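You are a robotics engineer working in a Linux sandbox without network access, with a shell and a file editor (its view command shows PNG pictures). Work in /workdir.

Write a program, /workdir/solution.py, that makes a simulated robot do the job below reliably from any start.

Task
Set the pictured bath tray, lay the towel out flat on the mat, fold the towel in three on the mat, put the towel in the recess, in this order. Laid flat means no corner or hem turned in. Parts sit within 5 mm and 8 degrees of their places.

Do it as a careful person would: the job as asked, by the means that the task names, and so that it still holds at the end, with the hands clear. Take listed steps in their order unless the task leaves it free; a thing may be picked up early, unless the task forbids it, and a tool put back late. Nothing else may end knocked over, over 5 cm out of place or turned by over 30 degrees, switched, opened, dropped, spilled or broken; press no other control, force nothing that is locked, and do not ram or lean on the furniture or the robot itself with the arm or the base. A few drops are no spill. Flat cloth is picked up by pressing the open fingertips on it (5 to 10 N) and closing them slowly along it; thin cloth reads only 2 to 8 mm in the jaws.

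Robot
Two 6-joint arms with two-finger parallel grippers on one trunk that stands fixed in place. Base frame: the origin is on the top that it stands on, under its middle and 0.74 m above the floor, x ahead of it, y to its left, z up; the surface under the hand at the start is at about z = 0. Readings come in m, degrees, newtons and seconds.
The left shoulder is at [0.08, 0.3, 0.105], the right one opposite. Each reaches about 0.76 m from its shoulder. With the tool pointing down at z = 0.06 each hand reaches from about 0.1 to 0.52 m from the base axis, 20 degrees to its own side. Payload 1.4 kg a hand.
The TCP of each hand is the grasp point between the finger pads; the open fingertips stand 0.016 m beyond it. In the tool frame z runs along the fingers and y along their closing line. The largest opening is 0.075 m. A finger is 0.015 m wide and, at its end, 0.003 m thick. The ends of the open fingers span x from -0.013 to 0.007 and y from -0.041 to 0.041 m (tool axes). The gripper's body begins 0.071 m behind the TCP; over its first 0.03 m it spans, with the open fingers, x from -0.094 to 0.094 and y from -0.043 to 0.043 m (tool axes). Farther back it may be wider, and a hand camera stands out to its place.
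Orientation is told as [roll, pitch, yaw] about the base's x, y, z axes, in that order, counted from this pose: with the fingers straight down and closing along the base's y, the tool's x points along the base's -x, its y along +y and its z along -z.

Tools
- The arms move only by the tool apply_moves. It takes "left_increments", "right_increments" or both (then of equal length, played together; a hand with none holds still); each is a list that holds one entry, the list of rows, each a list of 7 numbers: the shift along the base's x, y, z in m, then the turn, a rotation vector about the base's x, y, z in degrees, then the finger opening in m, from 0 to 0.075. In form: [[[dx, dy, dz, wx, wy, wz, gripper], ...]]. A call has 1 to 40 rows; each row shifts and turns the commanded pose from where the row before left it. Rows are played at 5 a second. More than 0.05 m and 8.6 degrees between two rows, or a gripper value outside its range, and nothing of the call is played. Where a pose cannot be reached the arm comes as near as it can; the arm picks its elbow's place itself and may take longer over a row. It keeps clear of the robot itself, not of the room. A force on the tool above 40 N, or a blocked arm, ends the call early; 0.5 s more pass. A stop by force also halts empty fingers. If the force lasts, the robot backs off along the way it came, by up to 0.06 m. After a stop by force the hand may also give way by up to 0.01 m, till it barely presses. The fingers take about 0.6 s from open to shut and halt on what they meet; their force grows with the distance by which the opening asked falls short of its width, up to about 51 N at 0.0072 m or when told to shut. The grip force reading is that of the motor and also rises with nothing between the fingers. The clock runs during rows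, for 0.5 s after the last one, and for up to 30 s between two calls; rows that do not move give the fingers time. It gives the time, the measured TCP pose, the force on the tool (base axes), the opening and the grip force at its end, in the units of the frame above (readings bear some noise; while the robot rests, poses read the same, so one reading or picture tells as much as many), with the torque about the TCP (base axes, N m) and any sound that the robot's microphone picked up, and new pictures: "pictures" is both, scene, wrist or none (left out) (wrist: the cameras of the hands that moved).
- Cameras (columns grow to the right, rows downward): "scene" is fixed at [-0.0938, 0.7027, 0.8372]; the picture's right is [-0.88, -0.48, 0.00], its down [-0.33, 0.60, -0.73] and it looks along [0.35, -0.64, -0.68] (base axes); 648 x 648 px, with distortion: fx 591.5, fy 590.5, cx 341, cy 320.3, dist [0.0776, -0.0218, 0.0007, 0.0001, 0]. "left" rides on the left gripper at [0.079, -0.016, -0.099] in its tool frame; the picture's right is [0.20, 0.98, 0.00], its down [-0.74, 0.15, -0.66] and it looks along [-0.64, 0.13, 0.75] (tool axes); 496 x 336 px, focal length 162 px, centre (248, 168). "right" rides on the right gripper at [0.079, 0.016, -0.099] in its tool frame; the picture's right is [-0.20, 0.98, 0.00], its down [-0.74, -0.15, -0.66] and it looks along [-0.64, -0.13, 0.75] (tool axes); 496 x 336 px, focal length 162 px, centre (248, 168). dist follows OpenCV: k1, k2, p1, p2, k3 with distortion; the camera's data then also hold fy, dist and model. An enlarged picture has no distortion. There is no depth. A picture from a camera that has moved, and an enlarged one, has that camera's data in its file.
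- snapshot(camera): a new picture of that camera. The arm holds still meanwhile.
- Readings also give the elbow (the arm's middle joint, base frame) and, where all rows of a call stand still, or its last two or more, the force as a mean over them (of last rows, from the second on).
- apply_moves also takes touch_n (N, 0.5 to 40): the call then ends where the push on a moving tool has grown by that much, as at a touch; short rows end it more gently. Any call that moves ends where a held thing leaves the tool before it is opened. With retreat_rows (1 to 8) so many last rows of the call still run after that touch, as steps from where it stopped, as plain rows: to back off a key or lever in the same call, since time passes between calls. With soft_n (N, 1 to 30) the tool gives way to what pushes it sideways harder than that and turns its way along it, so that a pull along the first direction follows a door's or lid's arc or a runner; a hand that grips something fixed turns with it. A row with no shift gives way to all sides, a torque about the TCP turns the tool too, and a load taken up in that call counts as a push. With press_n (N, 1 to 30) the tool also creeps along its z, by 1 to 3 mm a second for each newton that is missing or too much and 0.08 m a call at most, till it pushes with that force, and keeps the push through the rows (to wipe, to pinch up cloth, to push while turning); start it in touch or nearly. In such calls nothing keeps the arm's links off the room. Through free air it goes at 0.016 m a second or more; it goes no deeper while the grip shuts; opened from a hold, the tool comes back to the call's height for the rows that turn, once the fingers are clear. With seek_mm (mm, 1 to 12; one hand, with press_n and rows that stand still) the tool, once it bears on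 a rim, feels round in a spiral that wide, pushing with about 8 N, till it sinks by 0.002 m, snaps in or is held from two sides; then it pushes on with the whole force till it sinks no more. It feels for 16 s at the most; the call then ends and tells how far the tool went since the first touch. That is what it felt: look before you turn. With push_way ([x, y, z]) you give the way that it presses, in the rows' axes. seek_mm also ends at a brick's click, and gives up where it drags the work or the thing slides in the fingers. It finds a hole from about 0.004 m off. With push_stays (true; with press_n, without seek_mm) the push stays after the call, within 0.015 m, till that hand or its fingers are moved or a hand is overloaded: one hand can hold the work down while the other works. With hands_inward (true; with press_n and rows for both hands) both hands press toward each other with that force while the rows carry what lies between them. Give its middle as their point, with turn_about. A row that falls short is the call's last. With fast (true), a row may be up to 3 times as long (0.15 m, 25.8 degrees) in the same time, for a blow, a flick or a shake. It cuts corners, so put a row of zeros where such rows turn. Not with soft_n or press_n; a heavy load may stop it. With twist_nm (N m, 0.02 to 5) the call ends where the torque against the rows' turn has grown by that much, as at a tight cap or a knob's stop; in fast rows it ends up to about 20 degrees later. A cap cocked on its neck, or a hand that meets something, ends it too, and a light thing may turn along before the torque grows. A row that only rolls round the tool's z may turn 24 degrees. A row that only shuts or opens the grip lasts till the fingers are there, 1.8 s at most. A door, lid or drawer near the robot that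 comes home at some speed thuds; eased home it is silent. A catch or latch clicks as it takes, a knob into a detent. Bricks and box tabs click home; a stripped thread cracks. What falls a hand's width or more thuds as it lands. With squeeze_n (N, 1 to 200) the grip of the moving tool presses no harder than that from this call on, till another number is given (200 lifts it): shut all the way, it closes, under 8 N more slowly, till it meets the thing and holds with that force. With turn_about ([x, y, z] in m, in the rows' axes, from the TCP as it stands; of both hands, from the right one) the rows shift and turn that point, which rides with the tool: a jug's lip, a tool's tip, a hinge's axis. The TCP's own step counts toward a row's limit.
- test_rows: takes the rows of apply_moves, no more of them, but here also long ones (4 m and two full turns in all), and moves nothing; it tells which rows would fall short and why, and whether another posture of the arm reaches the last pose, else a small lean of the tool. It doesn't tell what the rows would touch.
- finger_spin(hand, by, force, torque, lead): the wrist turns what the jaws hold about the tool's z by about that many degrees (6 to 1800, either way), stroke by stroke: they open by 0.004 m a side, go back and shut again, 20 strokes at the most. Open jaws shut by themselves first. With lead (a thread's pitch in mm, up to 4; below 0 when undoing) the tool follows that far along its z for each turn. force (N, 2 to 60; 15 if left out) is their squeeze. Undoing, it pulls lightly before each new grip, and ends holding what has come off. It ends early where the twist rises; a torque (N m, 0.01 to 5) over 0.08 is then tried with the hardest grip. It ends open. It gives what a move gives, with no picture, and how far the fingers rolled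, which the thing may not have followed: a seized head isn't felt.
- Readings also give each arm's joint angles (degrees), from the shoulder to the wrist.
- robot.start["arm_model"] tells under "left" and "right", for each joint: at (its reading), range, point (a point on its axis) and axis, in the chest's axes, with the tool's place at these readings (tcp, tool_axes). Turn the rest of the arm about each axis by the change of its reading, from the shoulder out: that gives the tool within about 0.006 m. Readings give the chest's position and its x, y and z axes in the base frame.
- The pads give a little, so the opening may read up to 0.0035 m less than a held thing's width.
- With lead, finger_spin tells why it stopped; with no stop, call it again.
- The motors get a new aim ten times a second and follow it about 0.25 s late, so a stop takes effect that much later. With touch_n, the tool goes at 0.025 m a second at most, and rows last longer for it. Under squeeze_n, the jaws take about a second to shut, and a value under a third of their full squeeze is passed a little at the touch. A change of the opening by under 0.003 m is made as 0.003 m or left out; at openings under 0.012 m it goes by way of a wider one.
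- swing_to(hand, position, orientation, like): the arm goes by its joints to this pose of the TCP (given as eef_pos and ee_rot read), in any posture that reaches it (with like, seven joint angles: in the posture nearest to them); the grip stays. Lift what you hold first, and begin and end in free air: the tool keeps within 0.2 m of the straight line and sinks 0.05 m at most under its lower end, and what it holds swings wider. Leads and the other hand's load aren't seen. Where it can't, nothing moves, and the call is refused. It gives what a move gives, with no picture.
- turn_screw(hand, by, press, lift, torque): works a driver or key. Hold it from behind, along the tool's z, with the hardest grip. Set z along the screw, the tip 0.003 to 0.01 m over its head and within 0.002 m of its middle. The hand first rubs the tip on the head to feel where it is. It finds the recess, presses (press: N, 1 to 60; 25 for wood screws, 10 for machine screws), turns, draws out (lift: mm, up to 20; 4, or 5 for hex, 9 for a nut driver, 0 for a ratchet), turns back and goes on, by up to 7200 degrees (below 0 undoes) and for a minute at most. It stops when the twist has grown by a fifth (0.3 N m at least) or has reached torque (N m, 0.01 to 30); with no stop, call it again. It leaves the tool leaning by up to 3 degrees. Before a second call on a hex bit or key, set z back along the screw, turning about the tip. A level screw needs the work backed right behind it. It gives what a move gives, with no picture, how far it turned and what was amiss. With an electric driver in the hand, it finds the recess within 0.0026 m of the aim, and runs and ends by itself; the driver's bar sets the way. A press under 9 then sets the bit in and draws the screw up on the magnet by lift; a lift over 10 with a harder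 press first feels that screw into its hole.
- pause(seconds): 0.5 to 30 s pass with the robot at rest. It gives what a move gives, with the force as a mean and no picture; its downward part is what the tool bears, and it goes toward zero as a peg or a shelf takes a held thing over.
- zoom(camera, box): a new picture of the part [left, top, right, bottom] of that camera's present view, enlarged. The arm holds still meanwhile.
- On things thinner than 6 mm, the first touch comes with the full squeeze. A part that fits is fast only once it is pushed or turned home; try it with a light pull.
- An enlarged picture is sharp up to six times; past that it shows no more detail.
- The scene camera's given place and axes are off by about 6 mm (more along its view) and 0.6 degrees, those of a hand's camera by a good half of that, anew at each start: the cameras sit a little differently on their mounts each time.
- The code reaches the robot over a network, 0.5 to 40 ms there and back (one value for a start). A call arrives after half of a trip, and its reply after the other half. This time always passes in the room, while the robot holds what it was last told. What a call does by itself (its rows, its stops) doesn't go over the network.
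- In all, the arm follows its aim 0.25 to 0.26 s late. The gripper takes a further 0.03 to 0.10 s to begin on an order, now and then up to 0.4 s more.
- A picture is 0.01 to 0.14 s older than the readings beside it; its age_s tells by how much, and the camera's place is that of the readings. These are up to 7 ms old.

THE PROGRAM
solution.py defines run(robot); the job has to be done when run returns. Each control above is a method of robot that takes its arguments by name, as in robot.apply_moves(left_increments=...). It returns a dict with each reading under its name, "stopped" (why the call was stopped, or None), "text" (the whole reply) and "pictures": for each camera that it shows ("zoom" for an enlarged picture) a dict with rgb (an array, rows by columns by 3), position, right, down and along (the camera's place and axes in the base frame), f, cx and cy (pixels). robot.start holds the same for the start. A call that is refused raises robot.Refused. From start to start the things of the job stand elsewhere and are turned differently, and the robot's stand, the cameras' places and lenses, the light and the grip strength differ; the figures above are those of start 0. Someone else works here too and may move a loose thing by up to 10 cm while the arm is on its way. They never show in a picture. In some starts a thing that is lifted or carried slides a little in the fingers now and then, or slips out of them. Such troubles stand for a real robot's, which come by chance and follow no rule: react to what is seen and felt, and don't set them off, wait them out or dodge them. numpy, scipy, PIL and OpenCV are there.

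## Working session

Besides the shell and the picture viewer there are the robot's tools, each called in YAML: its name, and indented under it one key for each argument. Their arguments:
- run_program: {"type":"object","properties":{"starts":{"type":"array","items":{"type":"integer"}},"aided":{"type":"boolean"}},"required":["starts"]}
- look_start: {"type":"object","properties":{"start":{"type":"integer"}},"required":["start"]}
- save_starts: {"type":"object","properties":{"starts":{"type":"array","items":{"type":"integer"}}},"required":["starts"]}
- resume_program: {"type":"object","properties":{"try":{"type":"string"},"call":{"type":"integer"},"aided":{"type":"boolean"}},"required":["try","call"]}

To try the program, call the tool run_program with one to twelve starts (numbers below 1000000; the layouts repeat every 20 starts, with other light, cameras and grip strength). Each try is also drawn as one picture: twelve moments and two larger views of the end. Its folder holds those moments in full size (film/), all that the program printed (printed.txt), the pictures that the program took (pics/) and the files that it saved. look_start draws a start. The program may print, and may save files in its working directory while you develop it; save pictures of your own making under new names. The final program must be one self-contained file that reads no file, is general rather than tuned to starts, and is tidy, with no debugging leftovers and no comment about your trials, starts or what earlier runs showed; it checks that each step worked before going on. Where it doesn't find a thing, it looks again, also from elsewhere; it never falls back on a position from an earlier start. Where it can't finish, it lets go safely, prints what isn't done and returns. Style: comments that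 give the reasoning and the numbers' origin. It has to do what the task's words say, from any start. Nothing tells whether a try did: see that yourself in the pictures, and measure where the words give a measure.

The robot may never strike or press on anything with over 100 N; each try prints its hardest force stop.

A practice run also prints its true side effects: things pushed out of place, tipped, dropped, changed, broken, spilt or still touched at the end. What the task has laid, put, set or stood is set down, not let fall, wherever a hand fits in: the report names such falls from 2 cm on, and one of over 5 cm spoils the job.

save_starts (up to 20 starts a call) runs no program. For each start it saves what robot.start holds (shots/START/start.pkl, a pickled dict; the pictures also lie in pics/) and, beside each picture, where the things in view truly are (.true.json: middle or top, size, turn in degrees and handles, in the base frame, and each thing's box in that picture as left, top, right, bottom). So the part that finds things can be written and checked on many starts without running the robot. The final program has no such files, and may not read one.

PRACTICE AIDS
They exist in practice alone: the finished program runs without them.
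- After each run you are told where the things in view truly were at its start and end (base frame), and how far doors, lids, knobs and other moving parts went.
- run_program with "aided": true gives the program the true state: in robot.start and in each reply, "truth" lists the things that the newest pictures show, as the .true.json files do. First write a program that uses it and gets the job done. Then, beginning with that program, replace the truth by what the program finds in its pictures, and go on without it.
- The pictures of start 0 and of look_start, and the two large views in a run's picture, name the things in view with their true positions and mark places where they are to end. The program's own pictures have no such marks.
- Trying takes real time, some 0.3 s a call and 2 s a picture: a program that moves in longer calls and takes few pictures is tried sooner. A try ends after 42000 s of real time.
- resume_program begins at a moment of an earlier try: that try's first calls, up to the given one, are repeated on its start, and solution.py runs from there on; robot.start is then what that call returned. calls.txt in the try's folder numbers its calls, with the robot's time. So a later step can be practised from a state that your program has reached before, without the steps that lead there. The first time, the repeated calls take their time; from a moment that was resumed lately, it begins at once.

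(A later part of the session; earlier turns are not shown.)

```bash
cd /workdir; cat dev/e4.py dev/e5.py dev/rec.py dev/build.py dev/lib.py dev/fake.py dev/dry.py dev/t17.py dev/t9.py
```

```text
def pinch_axes(rig, arm, spot, closing, opening, play=60, near=None):
    options=[]
    for off in range(-play,play+1,10):
        for side in (90,-90):
            for tilt in range(-44,45,4):
                options.append((abs(off)*1.0+abs(tilt)*(0.5 if tilt>0 else .8)+abs(wrap(closing+(side+off)*DEG-(arm.bearing(spot) if near is None else near)))/DEG*(.1 if near is None else .6),closing+(side+off)*DEG,tilt*DEG))
    for cost,yaw,tilt in sorted(options):
        axes=tool_axes(yaw,tilt)
        qs=[arm.solve(tips_at(spot+z*UP,axes),4*DEG) for z in (-.012,.03)]
        if all(q is not None for q in qs) and rig.gap(arm,qs[1],opening,beside=np.radians([0,-60,60,0,90,0]))>.012: return axes,cost
    raise Trouble(f'no pinch {arm.name} {spot}')
def sweep(rig,keys,step=.03,**options):
    def curve(arm,poses):
        def f(s):
            k=min(int(s*(len(poses)-1)),len(poses)-2);u=s*(len(poses)-1)-k
            return leaning(arm,tips_at((1-u)*tips_of(poses[k])+u*tips_of(poses[k+1]),between(poses[k],poses[k+1],u)[:3,:3]))
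        return f
    return rig.play(paced({arm:curve(arm,[arm.hand()]+list(p)) for arm,p in keys.items()},step),**options)
def state(rig,t):
    r=LOG[-1][2]
    note(t,r['stopped'],*[f"{a.name[0]}: tip{tips_of(a.hand())} F{r.get(a.name+'_ft_force')} w{a.width}" for a in rig.arms])
def pinch(rig,spots,opening,near={}):
    poses={a:tips_at(p,pinch_axes(rig,a,p,c,opening,60,near.get(a))[0]) for a,(p,c) in spots.items()}
    note('pinch',{a.name:(tips_of(T),round(heading(T[:3,1])/DEG),round(math.acos(-T[2,2])/DEG)) for a,T in poses.items()})
    rig.travel_together({a:leaning(a,shifted(T,.1*UP)) for a,T in poses.items()},opening)
    sweep(rig,{a:[shifted(T,.025*UP)] for a,T in poses.items()})
    rig.slide({a:shifted(T,.011*UP) for a,T in poses.items()});rig.settle({a:shifted(T,.011*UP) for a,T in poses.items()},.002);state(rig,'low')
    rig.play({a:[] for a in poses},rest=6,press_n=7,push_way=[0,0,-1]);state(rig,'pressed')
    rig.play({a:[] for a in poses},{a:np.linspace(opening,0,6)[1:] for a in poses},press_n=7,push_way=[0,0,-1]);state(rig,'shut')
    sweep(rig,{a:[shifted(a.hand(),.04*UP)] for a in poses});state(rig,'lifted')
    return poses
def peek(rig,arms):
    for a in arms:
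        v=View(rig.robot.start['pictures'][a.name],a.camera());rig.look_closer(a,v,tips_of(a.hand())+.045*BALL)
def scene(rig,c,size):
    p=rig.robot.start['pictures']['scene'];v=View(p,camera_pose(p));u=v.project(c);h=min(324,max(54,size/2*p['f']/v.depth(c)));u=np.clip(u,h,648-h)
    rig.robot.zoom(camera='scene',box=[int(u[0]-h),int(u[1]-h),int(u[0]+h),int(u[1]+h)])
def corners(rig):
    rec=TRUTH['recess'];T=rig.survey.tray@inverse(flat_pose(rec['top'][0],rec['top'][1],0)@pose([0,-RECESS_Y,0]))
    t=TRUTH['towel'];return apply(T,t['own_corners']),apply(T,t['centre'])
def look_towel(rig,t):
    L,R=rig.arms;C,c=corners(rig);c=c*[1,1,0] if t in('start','recess') else apply(rig.survey.mat,[0,0,0])
    area=c+table_grid((-.18,.19),(-.18,.19),.09).reshape(-1,3)
    if t!='start': rig.travel(R,np.radians([0,-10,94,80,90,0]))
    v=rig.look_at(L,area,.42,85*DEG);w=rig.look_closer(L,v,area);tw=TRUTH['towel']
    note('TOWEL',t,v.fitted,tw['own_corners'],tw['lies_open'],tw['top_z']);return w
def release(rig,arms,style,opening,ways):
    if style==1: rig.play({a:[] for a in arms},{a:np.linspace(0,opening,4)[1:] for a in arms})
    if style==2:
        rig.play({a:[] for a in arms},rest=4,press_n=2,push_way=[0,0,-1]);rig.play({a:[] for a in arms},{a:np.linspace(0,opening,4)[1:] for a in arms},press_n=2,push_way=[0,0,-1])
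    if style==3:
        rig.play({a:[] for a in arms},{a:[.014] for a in arms});sweep(rig,{a:[shifted(a.hand(),.035*ways[a])] for a in arms},.01)
    state(rig,'released')
    sweep(rig,{a:[shifted(a.hand(),.03*UP),shifted(a.hand(),.11*UP)] for a in arms})
def corner_spot(C,k,j,var):
    ang,a,b,opening=var;other=[m for m in((k+1)%4,(k-1)%4) if m!=j][0]
    e=unit((C[j]-C[k])*[1,1,0]);n=np.cross(UP,e);n*=np.sign(n@(C[other]-C[k]) or 1)
    return (C[k]+a*e+b*n)*[1,1,0],heading(math.cos(ang*DEG)*e-math.sin(ang*DEG)*n)
def hang_lay(rig,poses,turn,var,style):
    L,R=rig.arms;mat=rig.survey.mat;d=norm(tips_of(L.hand())-tips_of(R.hand()));d=min(d,.25)
    yaw={a:np.clip(heading(-poses[a][:3,0])+turn,*((-100*DEG,55*DEG) if a is L else (-45*DEG,100*DEG))) for a in poses};note('yaws',np.degrees(list(yaw.values())))
    def at(x,z,d,tilt): return {a:tips_at(apply(mat,[x,s*d/2,z]),rot([0,-tilt*DEG,0])@tool_axes(yaw[a])) for a,s in((L,1),(R,-1))}
    mid=at(.08,.17,d,20);top=at(.13,.33,d,50)
    sweep(rig,{a:[mid[a],top[a]] for a in poses});state(rig,'up')
    sweep(rig,{a:[at(.15,.33,d+.005,50)[a]] for a in poses});state(rig,'pre')
    sweep(rig,{a:[at(.15,.33,.38,50)[a]] for a in poses},step=.005,touch_n=4);state(rig,'taut')
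    d=norm(tips_of(L.hand())-tips_of(R.hand()));note('taut distance',d);scene(rig,apply(mat,[.15,0,.17]),.5);d-=.004
    ends={}
    for a,s in((L,1),(R,-1)):
        p=apply(mat,[-.145,s*d/2,0]);ends[a]=tips_at(p,pinch_axes(rig,a,p,yaw[a]+90*DEG,var[3],0)[0]) if 0 else tips_at(p,tool_axes(yaw[a]))
    keys=[at(.15-.295*s-.03*math.sin(math.pi*s),.29-.275*s,d,45*(1-s)) for s in np.linspace(0,1,6)]
    sweep(rig,{a:[k[a] for k in keys] for a in poses},.025);state(rig,'down')
    g={a:shifted(ends[a],.006*UP) for a in poses};rig.slide(g);rig.settle(g,.002);state(rig,'laid');peek(rig,rig.arms)
    release(rig,rig.arms,style,var[3],{a:-mat[:3,0] for a in poses})
def edge_pair(rig,C,far):
    order=np.argsort(C[:,0]);pair=order[2:] if far else order[:2];return sorted(pair,key=lambda k:-C[k][1])
VARS={'V3':(0,.022,.014,.034),'V1a':(90,.016,.022,.034),'V1b':(90,.016,.010,.034),'V2':(45,.018,.018,.032),'V4':(-45,.016,.016,.034)}
PLAN=[('V3',1),('V3',2),('V3',3),('V1a',1),('V1a',3),('V1b',1),('V1b',3),('V2',1),('V2',2),('V2',3),('V4',1),('V4',3)]
def run(robot):
    lay=layout(robot);robot=Rec(robot);name,style=PLAN[lay%12];var=VARS[name];note(lay,name,style)
    try:
        rig=Rig(robot);L,R=rig.arms
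        find_workplace(rig);mat=rig.survey.mat
        calibrate(rig,R,apply(rig.survey.tray,table_grid((-.15,.16),(-.1,.11),.1).reshape(-1,3)))
        area=apply(rig.survey.tray,table_grid((-.3,.31),(-.38,-.1),.065).reshape(-1,3));views=[]
        for k in range(4): views.append(rig.look_at(R,area,.35,60*DEG,views))
        calibrate(rig,L,apply(rig.survey.mat,table_grid((-.18,.19),(-.25,.0),.09).reshape(-1,3)))
        look_towel(rig,'start');C,c=corners(rig);mat=rig.survey.mat
        d=unit((c-C[2])*[1,1,0]);P=pinch(rig,{L:(C[2]*[1,1,0]+.026*d,heading(d)+90*DEG)},.034)
        g=apply(mat,[-.05,-.11,0]);ax=pinch_axes(rig,L,g,heading(P[L][:3,1]),.034,90,heading(-P[L][:3,0]))[0]
        sweep(rig,{L:[tips_at(g+.035*UP,ax)]},.025);sweep(rig,{L:[tips_at(g+.008*UP,ax)]});release(rig,[L],1,.034,None)
        w=look_towel(rig,'dragged');C,c=corners(rig)
        def expo(k):
            pts=C[k]+.03*np.array([level(a) for a in np.arange(0,6.28,.3)]);return like_towel(w.tint(w.project(pts))).mean()
        j=min((1,3),key=expo);note('exposure',expo(1),expo(3),j)
        def inward(k):
            ways=np.array([level(a) for a in np.arange(0,6.28,.3)]);return unit(like_towel(w.tint(w.project(C[k]+.03*ways)))@ways+1e-3*unit((c-C[k])*[1,1,0]))
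        e=heading(C[j]-C[2]);turn=wrap(90*DEG-e)
        P=pinch(rig,{a:(C[k]*[1,1,0]+.026*inward(k),heading(inward(k))+90*DEG) for a,k in((L,j),(R,2))},.034);peek(rig,rig.arms)
        P={a:pose(T[:3,3],tool_axes(np.clip(heading(-T[:3,0])+turn,a.bearing(T[:3,3])-50*DEG,a.bearing(T[:3,3])+50*DEG))) for a,T in P.items()}
        hang_lay(rig,P,0,var,style);look_towel(rig,'lay1');C,c=corners(rig)
        l,r=edge_pair(rig,C,True);P=pinch(rig,{L:corner_spot(C,l,r,var),R:corner_spot(C,r,l,var)},var[3]);peek(rig,rig.arms)
        hang_lay(rig,P,wrap(90*DEG-heading(C[l]-C[r])),var,style);look_towel(rig,'lay2');C,c=corners(rig)
        way=unit((C[edge_pair(rig,C,True)].mean(axis=0)-C[edge_pair(rig,C,False)].mean(axis=0))*[1,1,0])
        for far in(True,False):
            l,r=edge_pair(rig,C,far);sp={L:corner_spot(C,l,r,var),R:corner_spot(C,r,l,var)};P=pinch(rig,sp,var[3]);peek(rig,rig.arms);w_=-way if far else way
            span=.2-2*var[2]-.01;keys={};ends={}
            for a in P:
                g=sp[a][0]+span*w_;ax=pinch_axes(rig,a,g,heading(P[a][:3,1]),var[3],60,heading(-P[a][:3,0]))[0]
                ends[a]=tips_at(g+(.009 if far else .013)*UP,ax)
                keys[a]=[shifted(between(P[a],ends[a],s),z*UP) for s,z in((.2,.055),(.45,.07),(.75,.05),(1,.012))]
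            sweep(rig,keys,.02);rig.slide(ends);rig.settle(ends,.002);state(rig,'folded');peek(rig,rig.arms);release(rig,rig.arms,style,var[3],{a:w_ for a in P})
            look_towel(rig,f'fold{far}')
            if far: C0=C;C=corners(rig)[0];C[edge_pair(rig,C0,True)]=C0[edge_pair(rig,C0,True)]
        c=corners(rig)[1]*[1,1,0];e=np.cross(UP,way);ins,op,cl=[(.012,.045,0),(.03,.045,0),(.02,.065,90),(.02,.04,90)][lay%4];note('carry',ins,op,cl)
        P=pinch(rig,{L:(c+(.15-ins)*e,heading(e)+cl*DEG),R:(c-(.15-ins)*e,heading(e)+cl*DEG)},op,{L:-90*DEG,R:-90*DEG} if cl else {});peek(rig,rig.arms)
        d=norm(tips_of(L.hand())-tips_of(R.hand()));goal=apply(rig.survey.tray,[0,RECESS_Y,0]);turn=wrap(heading(rig.survey.tray[:3,0]*(-1 if cl else 1))-heading(e))
        def held(s,z): return {a:tips_at(c+s*(goal-c)+z*UP+sd*d/2*level(heading(e)+s*turn),rot(s*turn*UP)@tool_axes(heading(-P[a][:3,0]))) for a,sd in((L,1),(R,-1))}
        keys=[held(0,.08)]+[held(s,.085) for s in np.linspace(.2,1,5)]
        sweep(rig,{a:[k[a] for k in keys] for a in P},.025);state(rig,'over');scene(rig,goal+.05*UP,.45)
        sweep(rig,{a:[held(1,.014)[a]] for a in P},.012);state(rig,'in');release(rig,rig.arms,1,op,None)
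        look_towel(rig,'recess')
    except Exception: note(traceback.format_exc());print(traceback.format_exc()[-150:])
    save_log()
def run(robot):
    lay=layout(robot);robot=Rec(robot);note(lay)
    try:
        rig=Rig(robot);L,R=rig.arms
        find_workplace(rig)
        calibrate(rig,R,apply(rig.survey.tray,table_grid((-.15,.16),(-.1,.11),.1).reshape(-1,3)))
        ts=TraySetter(rig)
        for th in ts.parts.values(): ts.put(th)
        rig.look_at(R,apply(rig.survey.tray,table_grid((-.15,.16),(-.1,.11),.1).reshape(-1,3)),.25,60*DEG)
        print('done',round(CLOCK[0]))
    except Exception: note(traceback.format_exc());print(traceback.format_exc()[-150:])
    save_log()
# ---------------- dev harness
import pickle,time,traceback
np.set_printoptions(precision=3,suppress=True,linewidth=170)
LOG=[];TRUTH={};NOTES=[];T0=time.time();CLOCK=[0.0]
class Rec:
    def __init__(s,r):
        s.r=r;s.start=r.start;s.Refused=r.Refused;s.n=0
        s.keep('start',{},r.start)
    def keep(s,name,kw,rep):
        for t in rep.get('truth') or []: TRUTH[t['name']]=dict(t,seen=len(LOG))
        CLOCK[0]=rep.get('time_s',CLOCK[0])
        d={k:v for k,v in rep.items() if k!='pictures'}
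        d['pictures']={c:dict(p,rgb=cv2.imencode('.png',np.asarray(p['rgb'])[...,::-1])[1].tobytes()) for c,p in (rep.get('pictures') or {}).items()}
        LOG.append((name,kw,d,time.time()-T0))
    def __getattr__(s,name):
        def call(**kw):
            rep=getattr(s.r,name)(**kw);s.keep(name,kw,rep);return rep
        return call
def note(*a):
    line=f'[{len(LOG)-1} {CLOCK[0]:.0f}s] '+' '.join(str(x) for x in a);NOTES.append(line)
def save_log(extra=None):
    pickle.dump(dict(log=LOG,extra=extra),open('log.pkl','wb'));open('notes.txt','w').write('\n'.join(NOTES)+'\n')
def layout(robot):
    p=np.r_[robot.start['left_eef_pos'],robot.start['right_eef_pos'],robot.start['pictures']['scene']['position']]
    return int(np.argmin(np.abs(np.array(KEYS)-p).sum(axis=1)))
NAMES={'mouthwash':'mouthwash bottle','lotion':'lotion bottle','bath oil':'bath oil bottle','tub':'cotton bud tub','lid':'tub lid','dish':'soap dish','soap':'soap bar'}
def to_survey(rig):
    rec=TRUTH['recess'];return rig.survey.tray@inverse(flat_pose(rec['top'][0],rec['top'][1],(rec['yaw']+90)*DEG)@pose([0,-RECESS_Y,0]))
def err(rig,thing,frame):
    t=TRUTH.get(NAMES[thing.name])
    if not t or 'recess' not in TRUTH: return '?'
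    e=(apply(frame,thing.height/2*UP)-apply(to_survey(rig),t['centre']))*1000
    return f"err({e[0]:.0f},{e[1]:.0f},{e[2]:.0f}) tilt {math.acos(min(1,frame[2,2]))/DEG:.0f}/{t['tilt']}"+('' if thing.round else f" yaw {wrap(heading(frame[:3,0])-heading(to_survey(rig)[:3,0])-t['yaw']*DEG,math.pi)/DEG:.0f}")+(f" old{len(LOG)-1-t['seen']}" if len(LOG)-1-t['seen']>2 else '')
import sys,glob,pickle,numpy as np
src=''.join(open(f).read() for f in sorted(glob.glob('/workdir/src/*.py'))).rstrip()+'\n'
if len(sys.argv)>1:
    K=[]
    for i in range(20):
        s=pickle.load(open(f'/workdir/shots/{i}/start.pkl','rb'));K.append(np.r_[s['left_eef_pos'],s['right_eef_pos'],s['pictures']['scene']['position']].round(3).tolist())
    src+=f'KEYS={K}\n'+open('/workdir/dev/rec.py').read()+''.join(open(f).read() for f in sys.argv[1:])
open('/workdir/solution.py','w').write(src);compile(src,'s','exec');print(len(src.split('\n')),'lines')
import sys,glob,json,pickle,os,time
import numpy as np,cv2
for _f in sorted(glob.glob('/workdir/src/*.py')): exec(compile(open(_f).read(),_f,'exec'))
np.set_printoptions(precision=3,suppress=True,linewidth=170)
def start(i): return pickle.load(open(f'/workdir/shots/{i}/start.pkl','rb'))
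def truth0(i):
    T={}
    for c in ['scene','left','right']:
        for t in json.load(open(f'/workdir/shots/{i}/pics/000_{c}.true.json'))['things']: T[t['name']]=t
    return T
def loadpic(path):
    c=json.load(open(path+'.json'));c['rgb']=cv2.imread(path+'.png')[...,::-1].copy();return c
def dots(view,pts,k=2,col=(255,0,0),im=None):
    if im is None: im=cv2.resize(view.rgb[...,::-1],None,fx=k,fy=k,interpolation=cv2.INTER_CUBIC)
    for u,v in np.clip(pts,-99,9999)*k: cv2.circle(im,(int(u),int(v)),1,col,-1)
    return im
def tile(ims,cols,out='/workdir/v/s.png'):
    h=max(i.shape[0] for i in ims);w=max(i.shape[1] for i in ims);rows=-(-len(ims)//cols);c=np.zeros((rows*h,cols*w,3),np.uint8)
    for k,i in enumerate(ims): c[k//cols*h:k//cols*h+i.shape[0],k%cols*w:k%cols*w+i.shape[1]]=i
    cv2.imwrite(out,c)
def label(im,t):
    im=np.ascontiguousarray(im);cv2.putText(im,t,(3,13),0,.45,(0,0,0),3);cv2.putText(im,t,(3,13),0,.45,(0,255,255),1);return im
def load(run):
    d=pickle.load(open(f'/workdir/runs/{run}/log.pkl' if not run.endswith('pkl') else run,'rb'))
    return d['log'],d['extra']
def unpack(rep):
    rep=dict(rep);rep['pictures']={c:dict(p,rgb=cv2.imdecode(np.frombuffer(p['rgb'],np.uint8),1)[...,::-1].copy()) for c,p in rep['pictures'].items()};return rep
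class Stub:
    def snapshot(s,camera): return s.rep
    def zoom(s,**k): return s.rep
def walk(run):
    """redo the calibration along a log; yields (index, arm, view, is_zoom, truth, rig)"""
    log,_=load(run);st=Stub();st.start=unpack(log[0][2]);rig=Rig(st);truth={};views=[];last={}
    for k,(name,kw,rep,wall) in enumerate(log):
        for t in rep.get('truth') or []: truth[t['name']]=dict(t,seen=k)
        if 'left_ee_rot' in rep:
            for a in rig.arms:a.read(rep)
        if name not in('snapshot','zoom'): continue
        st.rep=rep=unpack(rep)
        if kw['camera']=='scene':
            p=list(rep['pictures'].values())[0];views.append(View(p,camera_pose(p)));yield k,None,views[-1],name=='zoom',truth,rig;continue
        arm=getattr(rig,kw['camera'])
        if name=='zoom':
            v=rig.view(arm,rep['pictures']['zoom']).at(last[arm].frame);v.fitted=last[arm].fitted;yield k,arm,v,True,truth,rig;continue
        v=last[arm]=rig.look(arm)
        if rig.survey is None:
            views.append(v)
            if arm is rig.right:
                tray=find_rectangle(views,like_wood,TRAY_HALF,TRAY_TOP);mat=find_rectangle(views,like_mat,np.full(2,MAT_HALF),0.0)
                rig.survey=Survey(rig.arms,tray,mat);rig.room=Room(rig.survey)
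                for a,w in zip(rig.arms,views[-2:]):
                    w=w.at(a.camera());w.frame,w.fitted=rig.survey.locate(w,a,a.q);last[a]=w;yield k,a,w,False,truth,rig
        else: yield k,arm,v,False,truth,rig
def to_est(rig,truth):
    """transform from the true base frame to the survey's frame (through the tray)"""
    rec=truth['recess'];return rig.survey.tray@inverse(flat_pose(rec['top'][0],rec['top'][1],(rec['yaw']+90)*DEG)@pose([0,-RECESS_Y,0]))
def overlay(v,rig,k=1):
    P=np.vstack([apply(rig.survey.tray,np.vstack([TRAY_RIM,TRAY_HOLLOWS])[:,:3]),apply(rig.survey.mat,MAT_RIM[:,:3])]);P=P[v.depth(P)>.02][::2]
    im=cv2.resize(v.rgb[...,::-1],None,fx=k,fy=k,interpolation=cv2.INTER_CUBIC)
    for u,w in np.clip(v.project(P),-9,9999)*k:
        if 0<=int(w)<im.shape[0] and 0<=int(u)<im.shape[1]: im[int(w),int(u)]=(0,0,255)
    return im
def ortho(v,xr,yr,step=.002,z=0.0):
    g=table_grid(xr,yr,step)[::-1,::-1]+z*UP;px=v.project(g);im=v.sample(px,v.rgb.astype(np.float32))*((px>0)&(px<v.size)).all(axis=-1)[...,None]
    return np.ascontiguousarray(im[...,::-1].astype(np.uint8)),lambda p:(int((g[0,0,1]-p[1])/step),int((g[0,0,0]-p[0])/step))
def runs(n): return sorted([os.path.basename(p) for p in glob.glob(f'/workdir/runs/{n}_*')],key=lambda s:int(s.split('start')[1]))
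def cached():
    D=pickle.load(open('/workdir/dev/views.pkl','rb'))
    for run,L in D.items():
        for d in L:
            v=View.__new__(View);v.__dict__.update(d['view']);v.hidden=v.hidden.astype(np.float32);v.smooth=cv2.GaussianBlur(v.rgb.astype(np.float32),(0,0),.7);d['view']=v
        yield run,L
NAMES={'mouthwash':'mouthwash bottle','lotion':'lotion bottle','bath oil':'bath oil bottle','tub':'cotton bud tub','lid':'tub lid','dish':'soap dish','soap':'soap bar'}
def draw(im,v,th,f,col,k=1):
    if v.depth(th.corners(f)).min()<.02: return
    for h in th.hulls:
        px=np.clip(v.project(apply(f,h))*k-.5,-9999,9999);cv2.polylines(im,[cv2.convexHull(px.round().astype(np.int32))],True,col,1)
def helds():
    L=pickle.load(open('/workdir/dev/held.pkl','rb'))
    for d in L:
        v=View.__new__(View);v.__dict__.update(d['view']);v.hidden=v.hidden.astype(np.float32);v.smooth=cv2.GaussianBlur(v.rgb.astype(np.float32),(0,0),.7);d['view']=v
    return L
from lib import *
class Refused(Exception): pass
class Fake:
    """kinematic stand-in: checks row limits and reach"""
    Refused=Refused
    def __init__(s,i):
        s.start=start(i);s.start['truth']=list(truth0(i).values());s.arms={h:Arm(h,s.start) for h in('left','right')};s.t=0
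        s.cmd={h:a.chain(a.q)[0] for h,a in s.arms.items()}
    def reply(s,stop=None):
        r=dict(stopped=stop,text='',time_s=s.t,pictures={},truth=s.start['truth'])
        for h,a in s.arms.items():
            T=a.chain(a.q)[0];r[h+'_eef_pos']=T[:3,3];r[h+'_ee_rot']=Rotation.from_matrix(T[:3,:3]@tool_axes(0).T).as_euler('xyz',degrees=True)
            r[h+'_joint angles']=np.insert(np.degrees(a.q),2,0);r[h+'_gripper_width']=a.width;r[h+'_ft_force']=[0,0,0];r[h+'_grasp_force']=0
        return r
    def apply_moves(s,**kw):
        n=0
        for h,a in s.arms.items():
            for row in kw.get(h+'_increments',[[]])[0]:
                row=np.array(row)
                if norm(row[:3])>.05 or norm(row[3:6])>8.6 or not 0<=row[6]<=.075: raise Refused(f'row {row}')
                s.cmd[h]=nudged(s.cmd[h],np.r_[row[:3],row[3:6]*DEG]);q=a.unchain(s.cmd[h])
                if q is None or (q<a.limits[:,0]).any() or (q>a.limits[:,1]).any(): print('UNREACHABLE',h,q if q is None else np.degrees(q));return s.reply('falls short')
                a.q=np.clip(a.q,q-a.lag,q+a.lag);a.width=max(row[6],.004)
            n=max(n,len(kw.get(h+'_increments',[[]])[0]))
        assert 1<=n<=40
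        s.t+=.5+.2*n;return s.reply()
    def snapshot(s,camera):
        r=s.reply();r['pictures']={camera:s.start['pictures'][camera]};return r
    def zoom(s,camera,box):
        r=s.reply();r['pictures']={'zoom':s.start['pictures'][camera]};return r
    def pause(s,seconds): s.t+=seconds;return s.reply()
from fake import *
import lib
# dry run: python3 dry.py layout exp.py
i=int(sys.argv[1]);G=globals();G.update({k:v for k,v in vars(lib).items() if not k.startswith('__')});G=vars(lib)
G['KEYS']=[np.r_[start(k)['left_eef_pos'],start(k)['right_eef_pos'],start(k)['pictures']['scene']['position']] for k in range(20)]
exec(open('/workdir/dev/rec.py').read(),G)
for f in sys.argv[2:]: exec(compile(open(f).read(),f,'exec'),G)
T=truth0(i);rec=np.array(T['recess']['top'][:2])
G['find_rectangle']=lambda v,l,h,z:np.r_[rec+([0,-.049] if z else [.005,.271]),0]
Survey.locate=lambda s,v,a,q:(v,True)
os.chdir('/tmp');t=time.process_time();G['run'](Fake(i));print('\n'.join(G['NOTES']));print('cpu',time.process_time()-t)
from lib import *
H=helds();P={t.name:t for t in tray_parts()}
def tilt(f): return math.acos(min(1,f[2,2]))/DEG
def e(th,f,d): return f"({' '.join(f'{x:4.1f}' for x in (apply(f,th.height/2*UP)-d['centre'])*1e3)}) t{tilt(f):4.1f}"
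for d in H:
    th=P[d['name']];v=d['view']
    if d['tag']=='last look':
        f,s=th.confirm(pose(d['centre']-th.height/2*UP),[v])
        if 'grip' in d: held=inverse(d['grip'])@f;held[1,3]-=apply(held,th.height/2*UP)[1]
        print(d['run'][9:],d['name'],'look',round(s,2),e(th,f,d))
    if d['tag']=='held':
        v.hidden[:]=0;axes=d['hand'][:3,:3][:,[0,2,1]];f0=d['hand']@held
        f,s=th.fit(f0,[v],[.0015,.0015,.002,1*DEG,1*DEG,1.5*DEG],axes)
        mid=apply(f0,.052*UP if th.height>.04 else .01*UP);C=[]
        for a in range(-24,25,6):
            for dz in(-.012,-.008,-.004,0,.004,.008):
              for dx in(-.005,0,.005):
                g=shifted(pose(mid,rot(a*DEG*axes[:,2]))@pose(-mid)@f0,dz*f0[:3,2]+dx*np.cross(f0[:3,2],axes[:,2]));C.append((th.match(g,[v])[0],g))
        C.sort(key=lambda c:-c[0]);W=[th.fit(g,[v],[.002,.002,.002,1*DEG,1*DEG,3*DEG],axes) for _,g in C[:6]];g,w=max(W,key=lambda x:x[1]+.5*th.match(x[0],[v])[0])
        print(f"   {d['k']:3d} z{d['centre'][2]*1e3:3.0f} T{d['tilt']:2d} prior",e(th,f0,d),'| tight',e(th,f,d),f'{s:.2f} {th.match(f,[v])[0]:.2f}','| wide',e(th,g,d),f'{w:.2f} {th.match(g,[v])[0]:.2f}')
from fake import *
import lib
class S: pass
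for i in range(20):
    rig=Rig(Fake(i));T=truth0(i);rec=np.array(T['recess']['top'][:2])
    rig.survey=Survey(rig.arms,np.r_[rec+[0,-.049],0],np.r_[rec+[.005,.271],0]);rig.room=Room(rig.survey);rig.left.q=np.radians([40,-10,76,80,90,0])
    ts=TraySetter(rig);sh=rec+np.array([.339-.355,-.614+.186]);rig.room.strangers=np.array([[*sh,z,.018] for z in(.03,.055,.078)])
    for n,th in ts.parts.items():
        t=T.get(NAMES[n])
        if t: th.frame=flat_pose(*t['centre'][:2],t['yaw']*DEG);rig.room.things[n]=th
    out=[];t0=time.time()
    for n,th in ts.parts.items():
        if th.frame is None: out.append(n+' ?');th.frame=ts.seat(th)[0];continue
        goal,rim,sup=ts.seat(th);r,w=ts.plan_picking(th,goal,sup);rr=norm(th.frame[:2,3]-rig.right.foot[:2])
        if r is None: out.append(f'{n[:3]} r{rr:.2f} NONE')
        else:
            s=ts.plan_setting(th,inverse(th.frame)@r.tool,w,goal,sup)
            out.append(f"{n[:3]} r{rr:.2f} t{math.asin(-r.tool[2,0])/DEG:.0f} {r.cost:.1f}/{s.cost:.1f}")
        th.frame=goal
    print(i,'|'.join(out),round(time.time()-t0))
```

View /workdir/start0/pics/000_scene.png

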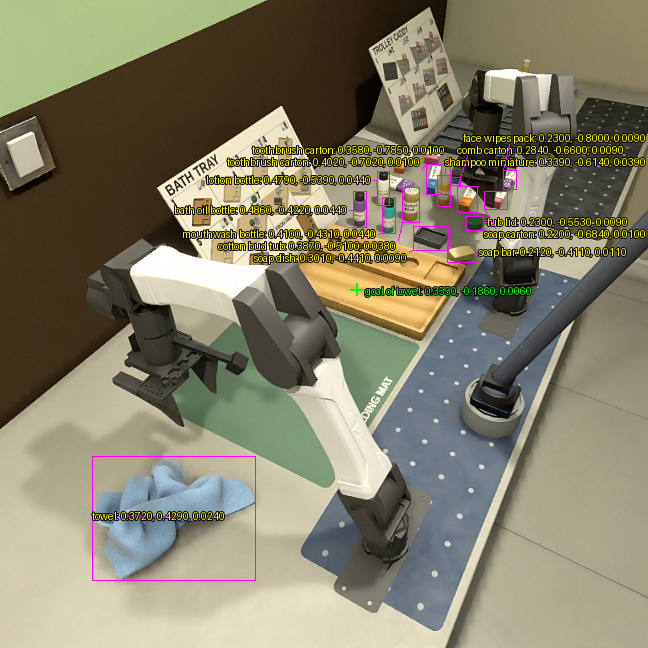

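```bash
cd /workdir/dev; cat t11.py t10.py; ls ../runs; cat ../runs/008_start0/notes.txt | cut -c1-220 | head -70
```

```text
from lib import *
import re
ims=[]
want=sys.argv[1].split(',')
for run in runs('008')[int(sys.argv[2]):int(sys.argv[3])]:
    log,_=load(run);notes=open(f'/workdir/runs/{run}/notes.txt').read()
    for w in want:
        m=re.search(r'\[(\d+) \d+s\] TOWEL '+w+r' .*?\]\] ([\d.]+)',notes)
        if not m: ims.append(np.zeros((336,400,3),np.uint8));continue
        k=int(m[1]);p=unpack(log[k][2])['pictures']['zoom'];ims.append(label(p['rgb'][:,48:448,::-1].copy(),f'{run[4:]} {w} {m[2]}'))
tile(ims,int(sys.argv[4]))
from lib import *
# zooms of a run: python3 t10.py run k1 k2 ...
log,_=load(sys.argv[1]);ks=[int(k) for k in sys.argv[2:]];ims=[]
for k,(name,kw,rep,w) in enumerate(log):
    if (k in ks or (not ks and name=='zoom')) and rep['pictures']:
        p=list(unpack(rep)['pictures'].values())[0];ims.append(label(p['rgb'][...,::-1].copy(),str(k)))
tile(ims[:20],4)
002_start6
003_start16
004_start0
004_start16
004_start19
004_start8
005_start0
005_start15
006_start0
007_start0
007_start15
007_start2
007_start6
008_start0
008_start1
008_start10
008_start11
008_start2
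008_start3
008_start4
008_start5
008_start6
008_start7
008_start8
008_start9
009_start0
009_start1
009_start11
009_start3
009_start5
009_start6
010_start0
010_start1
010_start2
[0 0s] 0 V3 1
[28 51s] TOWEL start True [[0.447, 0.475, 0.004], [0.431, 0.344, 0.003], [0.263, 0.344, 0.003], [0.409, 0.511, 0.007]] 0.26 0.082
[28 51s] pinch {'left': (array([0.278, 0.358, 0.   ]), 128, 0)}
[32 59s] low None l: tip[0.278 0.358 0.011] F[1.9, 1.9, 0.2] w0.034 r: tip[ 0.517 -0.441  0.149] F[-2.8, -0.5, -0.8] w0.0751
[33 61s] pressed None l: tip[0.279 0.358 0.005] F[0.9, 0.6, 7.3] w0.034 r: tip[ 0.518 -0.441  0.149] F[-3.2, -0.9, -1.6] w0.0751
[34 68s] shut None l: tip[0.282 0.353 0.004] F[2.8, 0.2, 7.9] w0.0067 r: tip[ 0.518 -0.441  0.149] F[-2.5, 0.3, -0.8] w0.0751
[35 69s] lifted None l: tip[0.285 0.357 0.041] F[0.6, 0.9, -2.6] w0.0059 r: tip[ 0.518 -0.441  0.149] F[-2.5, 0.4, -1.6] w0.0751
[38 76s] released None l: tip[ 0.3   -0.023  0.008] F[0.9, -0.3, 3.7] w0.034 r: tip[ 0.518 -0.441  0.149] F[-1.6, -0.1, -0.4] w0.0751
[43 86s] TOWEL dragged True [[0.269, 0.265, 0.003], [0.463, 0.126, 0.003], [0.293, -0.045, 0.004], [0.216, 0.109, 0.003]] 0.54 0.051
[43 86s] exposure 0.35303634 0.23809524 3
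[43 86s] pinch {'left': (array([0.234, 0.1  , 0.   ]), 73, 0), 'right': (array([ 0.309, -0.036,  0.   ]), 116, 0)}
[49 97s] Traceback (most recent call last):
  File "solution.py", line 1140, in run
    P=pinch(rig,{a:(C[k]*[1,1,0]+.026*inward(k),heading(inward(k))+90*DEG) for a,k in((L,j),(R,2))},.034);peek(rig,rig.arms)
  File "solution.py", line 1068, in pinch
    rig.slide({a:shifted(T,.011*UP) for a,T in poses.items()});rig.settle({a:shifted(T,.011*UP) for a,T in poses.items()},.002);state(rig,'low')
                                                               ~~~~~~~~~~^^^^^^^^^^^^^^^^^^^^^^^^^^^^^^^^^^^^^^^^^^^^^^^^^^^^^^
  File "solution.py", line 855, in settle
    self.move(paced(off), rest=1)
    ~~~~~~~~~^^^^^^^^^^^^^^^^^^^^
  File "solution.py", line 839, in move
    raise Trouble(f"a move was {stopped}")
<run_path>.Trouble: a move was stopped in row 1 (left hand): the arm was blocked (arm near the other arm); the commanded pose is now the measured one
```

```bash
cd /workdir/dev; python3 t11.py start,dragged,lay1,lay2 0 6 4; python3 -c "
import cv2;i=cv2.imread('/workdir/v/s.png');cv2.imwrite('/workdir/v/a.png',cv2.resize(i,None,fx=.7,fy=.7,interpolation=cv2.INTER_AREA))"; python3 t11.py start,dragged,lay1,lay2 6 12 4; python3 -c "
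import cv2;i=cv2.imread('/workdir/v/s.png');cv2.imwrite('/workdir/v/b.png',cv2.resize(i,None,fx=.7,fy=.7,interpolation=cv2.INTER_AREA))"; for i in 0 1 2 3 4 5 6 7 8 9 10 11; do echo == $i; grep -E "TOWEL|Trouble|taut dist" ../runs/008_start$i/notes.txt | cut -c1-170; done
```

```text
== 0
[28 51s] TOWEL start True [[0.447, 0.475, 0.004], [0.431, 0.344, 0.003], [0.263, 0.344, 0.003], [0.409, 0.511, 0.007]] 0.26 0.082
[43 86s] TOWEL dragged True [[0.269, 0.265, 0.003], [0.463, 0.126, 0.003], [0.293, -0.045, 0.004], [0.216, 0.109, 0.003]] 0.54 0.051
    raise Trouble(f"a move was {stopped}")
<run_path>.Trouble: a move was stopped in row 1 (left hand): the arm was blocked (arm near the other arm); the commanded pose is now the measured one
== 1
[29 55s] TOWEL start True [[0.442, 0.561, 0.003], [0.433, 0.423, 0.003], [0.281, 0.374, 0.003], [0.317, 0.636, 0.003]] 0.36 0.064
[43 93s] TOWEL dragged True [[0.356, 0.403, 0.004], [0.44, 0.18, 0.003], [0.253, -0.004, 0.004], [0.107, 0.246, 0.003]] 0.83 0.032
[56 120s] taut distance 0.23681878929112724
[71 147s] TOWEL lay1 True [[0.31, 0.341, 0.003], [0.158, 0.254, 0.008], [0.115, -0.019, 0.005], [0.392, 0.056, 0.003]] 0.9 0.029
[85 168s] taut distance 0.24375365004111277
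[100 194s] TOWEL lay2 True [[0.168, 0.268, 0.029], [0.386, 0.293, 0.003], [0.397, -0.006, 0.003], [0.186, -0.007, 0.019]] 0.85 0.029
[125 234s] TOWEL foldTrue True [[0.186, 0.278, 0.02], [0.152, 0.249, 0.04], [0.158, 0.001, 0.028], [0.185, -0.012, 0.01]] 0.44 0.04
[147 276s] TOWEL foldFalse True [[0.351, 0.303, 0.019], [0.314, 0.277, 0.031], [0.324, -0.004, 0.005], [0.313, 0.019, 0.011]] 0.48 0.031
    raise Trouble("a pose on the way is out of reach")
<run_path>.Trouble: a pose on the way is out of reach
== 2
[28 46s] TOWEL start True [[0.483, 0.435, 0.003], [0.475, 0.297, 0.003], [0.342, 0.248, 0.003], [0.415, 0.455, 0.004]] 0.25 0.08
[42 77s] TOWEL dragged True [[0.342, 0.256, 0.034], [0.427, 0.014, 0.003], [0.387, -0.063, 0.015], [0.303, 0.196, 0.008]] 0.42 0.047
    raise Trouble(f"a move was {stopped}")
<run_path>.Trouble: a move was stopped in row 1 (left hand): the arm was blocked (arm near the other arm); the commanded pose is now the measured one
== 3
[28 51s] TOWEL start True [[0.457, 0.513, 0.003], [0.428, 0.39, 0.003], [0.256, 0.335, 0.003], [0.328, 0.598, 0.003]] 0.4 0.062
[42 97s] TOWEL dragged True [[0.354, 0.367, 0.003], [0.482, 0.11, 0.003], [0.3, -0.05, 0.005], [0.131, 0.176, 0.004]] 0.91 0.025
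[56 125s] taut distance 0.22392140990888695
[69 144s] TOWEL lay1 True [[0.344, 0.079, 0.003], [0.466, -0.084, 0.003], [0.199, -0.038, 0.023], [0.459, -0.066, 0.003]] 0.36 0.037
[84 165s] taut distance 0.19425200558347025
    raise Trouble(f"a move was {stopped}")
<run_path>.Trouble: a move was stopped in row 2 (left hand): the arm was blocked (arm near the other arm); the commanded pose is now the measured one
== 4
[28 51s] TOWEL start True [[0.538, 0.444, 0.003], [0.481, 0.326, 0.003], [0.316, 0.347, 0.003], [0.408, 0.581, 0.003]] 0.42 0.054
[43 84s] TOWEL dragged True [[0.446, 0.274, 0.003], [0.474, 0.122, 0.003], [0.306, -0.06, 0.019], [0.209, 0.191, 0.003]] 0.58 0.04
[55 108s] taut distance 0.21116880711692992
[70 134s] TOWEL lay1 True [[0.26, 0.181, 0.003], [0.214, 0.245, 0.02], [0.213, -0.038, 0.011], [0.401, 0.03, 0.003]] 0.64 0.042
[85 160s] taut distance 0.25730212984026885
[100 181s] TOWEL lay2 True [[0.245, 0.184, 0.003], [0.175, 0.245, 0.021], [0.179, -0.045, 0.008], [0.39, 0.035, 0.003]] 0.67 0.039
[126 219s] TOWEL foldTrue True [[0.245, 0.184, 0.003], [0.175, 0.245, 0.021], [0.179, -0.045, 0.008], [0.39, 0.035, 0.003]] 0.67 0.039
[147 256s] TOWEL foldFalse True [[0.311, 0.286, 0.021], [0.198, 0.245, 0.003], [0.258, -0.045, 0.006], [0.373, 0.023, 0.003]] 0.54 0.032
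[164 300s] TOWEL recess True [[0.521, -0.203, 0.026], [0.476, -0.125, 0.009], [0.194, -0.149, 0.009], [0.341, -0.135, 0.01]] 0.44 0.049
== 5
[28 54s] TOWEL start True [[0.559, 0.435, 0.003], [0.565, 0.324, 0.003], [0.464, 0.245, 0.01], [0.448, 0.457, 0.003]] 0.26 0.082
[44 88s] TOWEL dragged True [[0.477, 0.215, 0.022], [0.422, 0.015, 0.003], [0.307, -0.049, 0.011], [0.391, 0.21, 0.01]] 0.4 0.044
    raise Trouble(f"the {arm.name} arm has no clear way")
<run_path>.Trouble: the right arm has no clear way
== 6
[28 50s] TOWEL start True [[0.53, 0.502, 0.003], [0.497, 0.379, 0.003], [0.433, 0.298, 0.026], [0.422, 0.555, 0.003]] 0.31 0.057
[43 82s] TOWEL dragged True [[0.393, 0.31, 0.016], [0.467, 0.098, 0.003], [0.307, -0.057, 0.02], [0.406, 0.208, 0.023]] 0.39 0.049
[57 111s] taut distance 0.2146890194462555
[72 133s] TOWEL lay1 True [[0.494, 0.021, 0.003], [0.417, 0.066, 0.009], [0.129, 0.081, 0.022], [0.402, 0.02, 0.013]] 0.44 0.027
[87 157s] taut distance 0.23511554901856052
[100 177s] TOWEL lay2 True [[0.494, 0.021, 0.003], [0.417, 0.066, 0.009], [0.129, 0.081, 0.022], [0.402, 0.02, 0.013]] 0.44 0.027
[126 209s] TOWEL foldTrue True [[0.494, 0.021, 0.003], [0.417, 0.066, 0.009], [0.129, 0.081, 0.022], [0.402, 0.02, 0.013]] 0.44 0.027
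    raise Trouble(f'no pinch {arm.name} {spot}')
<run_path>.Trouble: no pinch right [0.558 0.036 0.   ]
== 7
[32 58s] TOWEL start True [[0.495, 0.538, 0.003], [0.487, 0.408, 0.003], [0.322, 0.353, 0.003], [0.339, 0.603, 0.003]] 0.39 0.065
[46 97s] TOWEL dragged True [[0.407, 0.315, 0.003], [0.497, 0.121, 0.003], [0.327, -0.08, 0.004], [0.167, 0.158, 0.003]] 0.78 0.031
[59 119s] taut distance 0.23922653539785316
[73 139s] TOWEL lay1 True [[0.403, 0.052, 0.003], [0.46, -0.046, 0.036], [0.177, -0.04, 0.006], [0.459, -0.061, 0.021]] 0.31 0.039
[88 158s] taut distance 0.17141239069865144
[102 177s] TOWEL lay2 True [[0.403, 0.052, 0.003], [0.46, -0.046, 0.036], [0.176, -0.037, 0.005], [0.459, -0.061, 0.021]] 0.31 0.039
    raise Trouble("a pose on the way is out of reach")
<run_path>.Trouble: a pose on the way is out of reach
== 8
    raise Trouble(f"the {arm.name} camera does not recognise tray or mat")
<run_path>.Trouble: the right camera does not recognise tray or mat
== 9
[28 50s] TOWEL start True [[0.579, 0.553, 0.003], [0.5, 0.461, 0.003], [0.394, 0.44, 0.015], [0.516, 0.637, 0.003]] 0.26 0.078
[42 85s] TOWEL dragged True [[0.39, 0.356, 0.03], [0.442, 0.125, 0.003], [0.312, 0.04, 0.007], [0.358, 0.283, 0.029]] 0.36 0.055
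    raise Trouble(f"the {arm.name} arm has no clear way")
<run_path>.Trouble: the right arm has no clear way
== 10
[28 56s] TOWEL start True [[0.427, 0.411, 0.003], [0.426, 0.273, 0.003], [0.291, 0.228, 0.003], [0.326, 0.461, 0.015]] 0.24 0.084
[42 88s] TOWEL dragged True [[0.356, 0.274, 0.025], [0.416, 0.053, 0.003], [0.368, -0.063, 0.009], [0.234, 0.161, 0.003]] 0.36 0.05
[57 118s] taut distance 0.23872112086317168
[71 139s] TOWEL lay1 True [[0.399, 0.276, 0.004], [0.512, 0.148, 0.003], [0.477, 0.178, 0.009], [0.241, 0.216, 0.003]] 0.41 0.033
[86 162s] taut distance 0.17049709833108914
[100 181s] TOWEL lay2 True [[0.399, 0.276, 0.004], [0.512, 0.148, 0.003], [0.477, 0.178, 0.009], [0.241, 0.216, 0.003]] 0.41 0.033
[125 212s] TOWEL foldTrue True [[0.399, 0.276, 0.004], [0.512, 0.148, 0.003], [0.477, 0.178, 0.009], [0.241, 0.216, 0.003]] 0.41 0.033
[149 263s] TOWEL foldFalse True [[0.385, 0.254, 0.003], [0.525, 0.127, 0.003], [0.48, 0.173, 0.009], [0.361, 0.061, 0.003]] 0.31 0.059
[166 294s] TOWEL recess True [[0.385, 0.254, 0.003], [0.525, 0.127, 0.003], [0.48, 0.173, 0.009], [0.361, 0.061, 0.003]] 0.31 0.059
== 11
[28 46s] TOWEL start True [[0.519, 0.463, 0.003], [0.472, 0.355, 0.003], [0.308, 0.306, 0.003], [0.377, 0.567, 0.003]] 0.39 0.057
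[42 72s] TOWEL dragged True [[0.41, 0.336, 0.003], [0.504, 0.13, 0.003], [0.297, -0.052, 0.006], [0.172, 0.185, 0.004]] 0.74 0.036
[56 95s] taut distance 0.24269428359416192
[71 116s] TOWEL lay1 True [[0.288, 0.093, 0.003], [0.196, -0.048, 0.008], [0.312, -0.283, 0.058], [0.397, -0.073, 0.003]] 0.73 0.058
    raise Trouble(f'no pinch {arm.name} {spot}')
<run_path>.Trouble: no pinch right [ 0.299 -0.263  0.   ]
```

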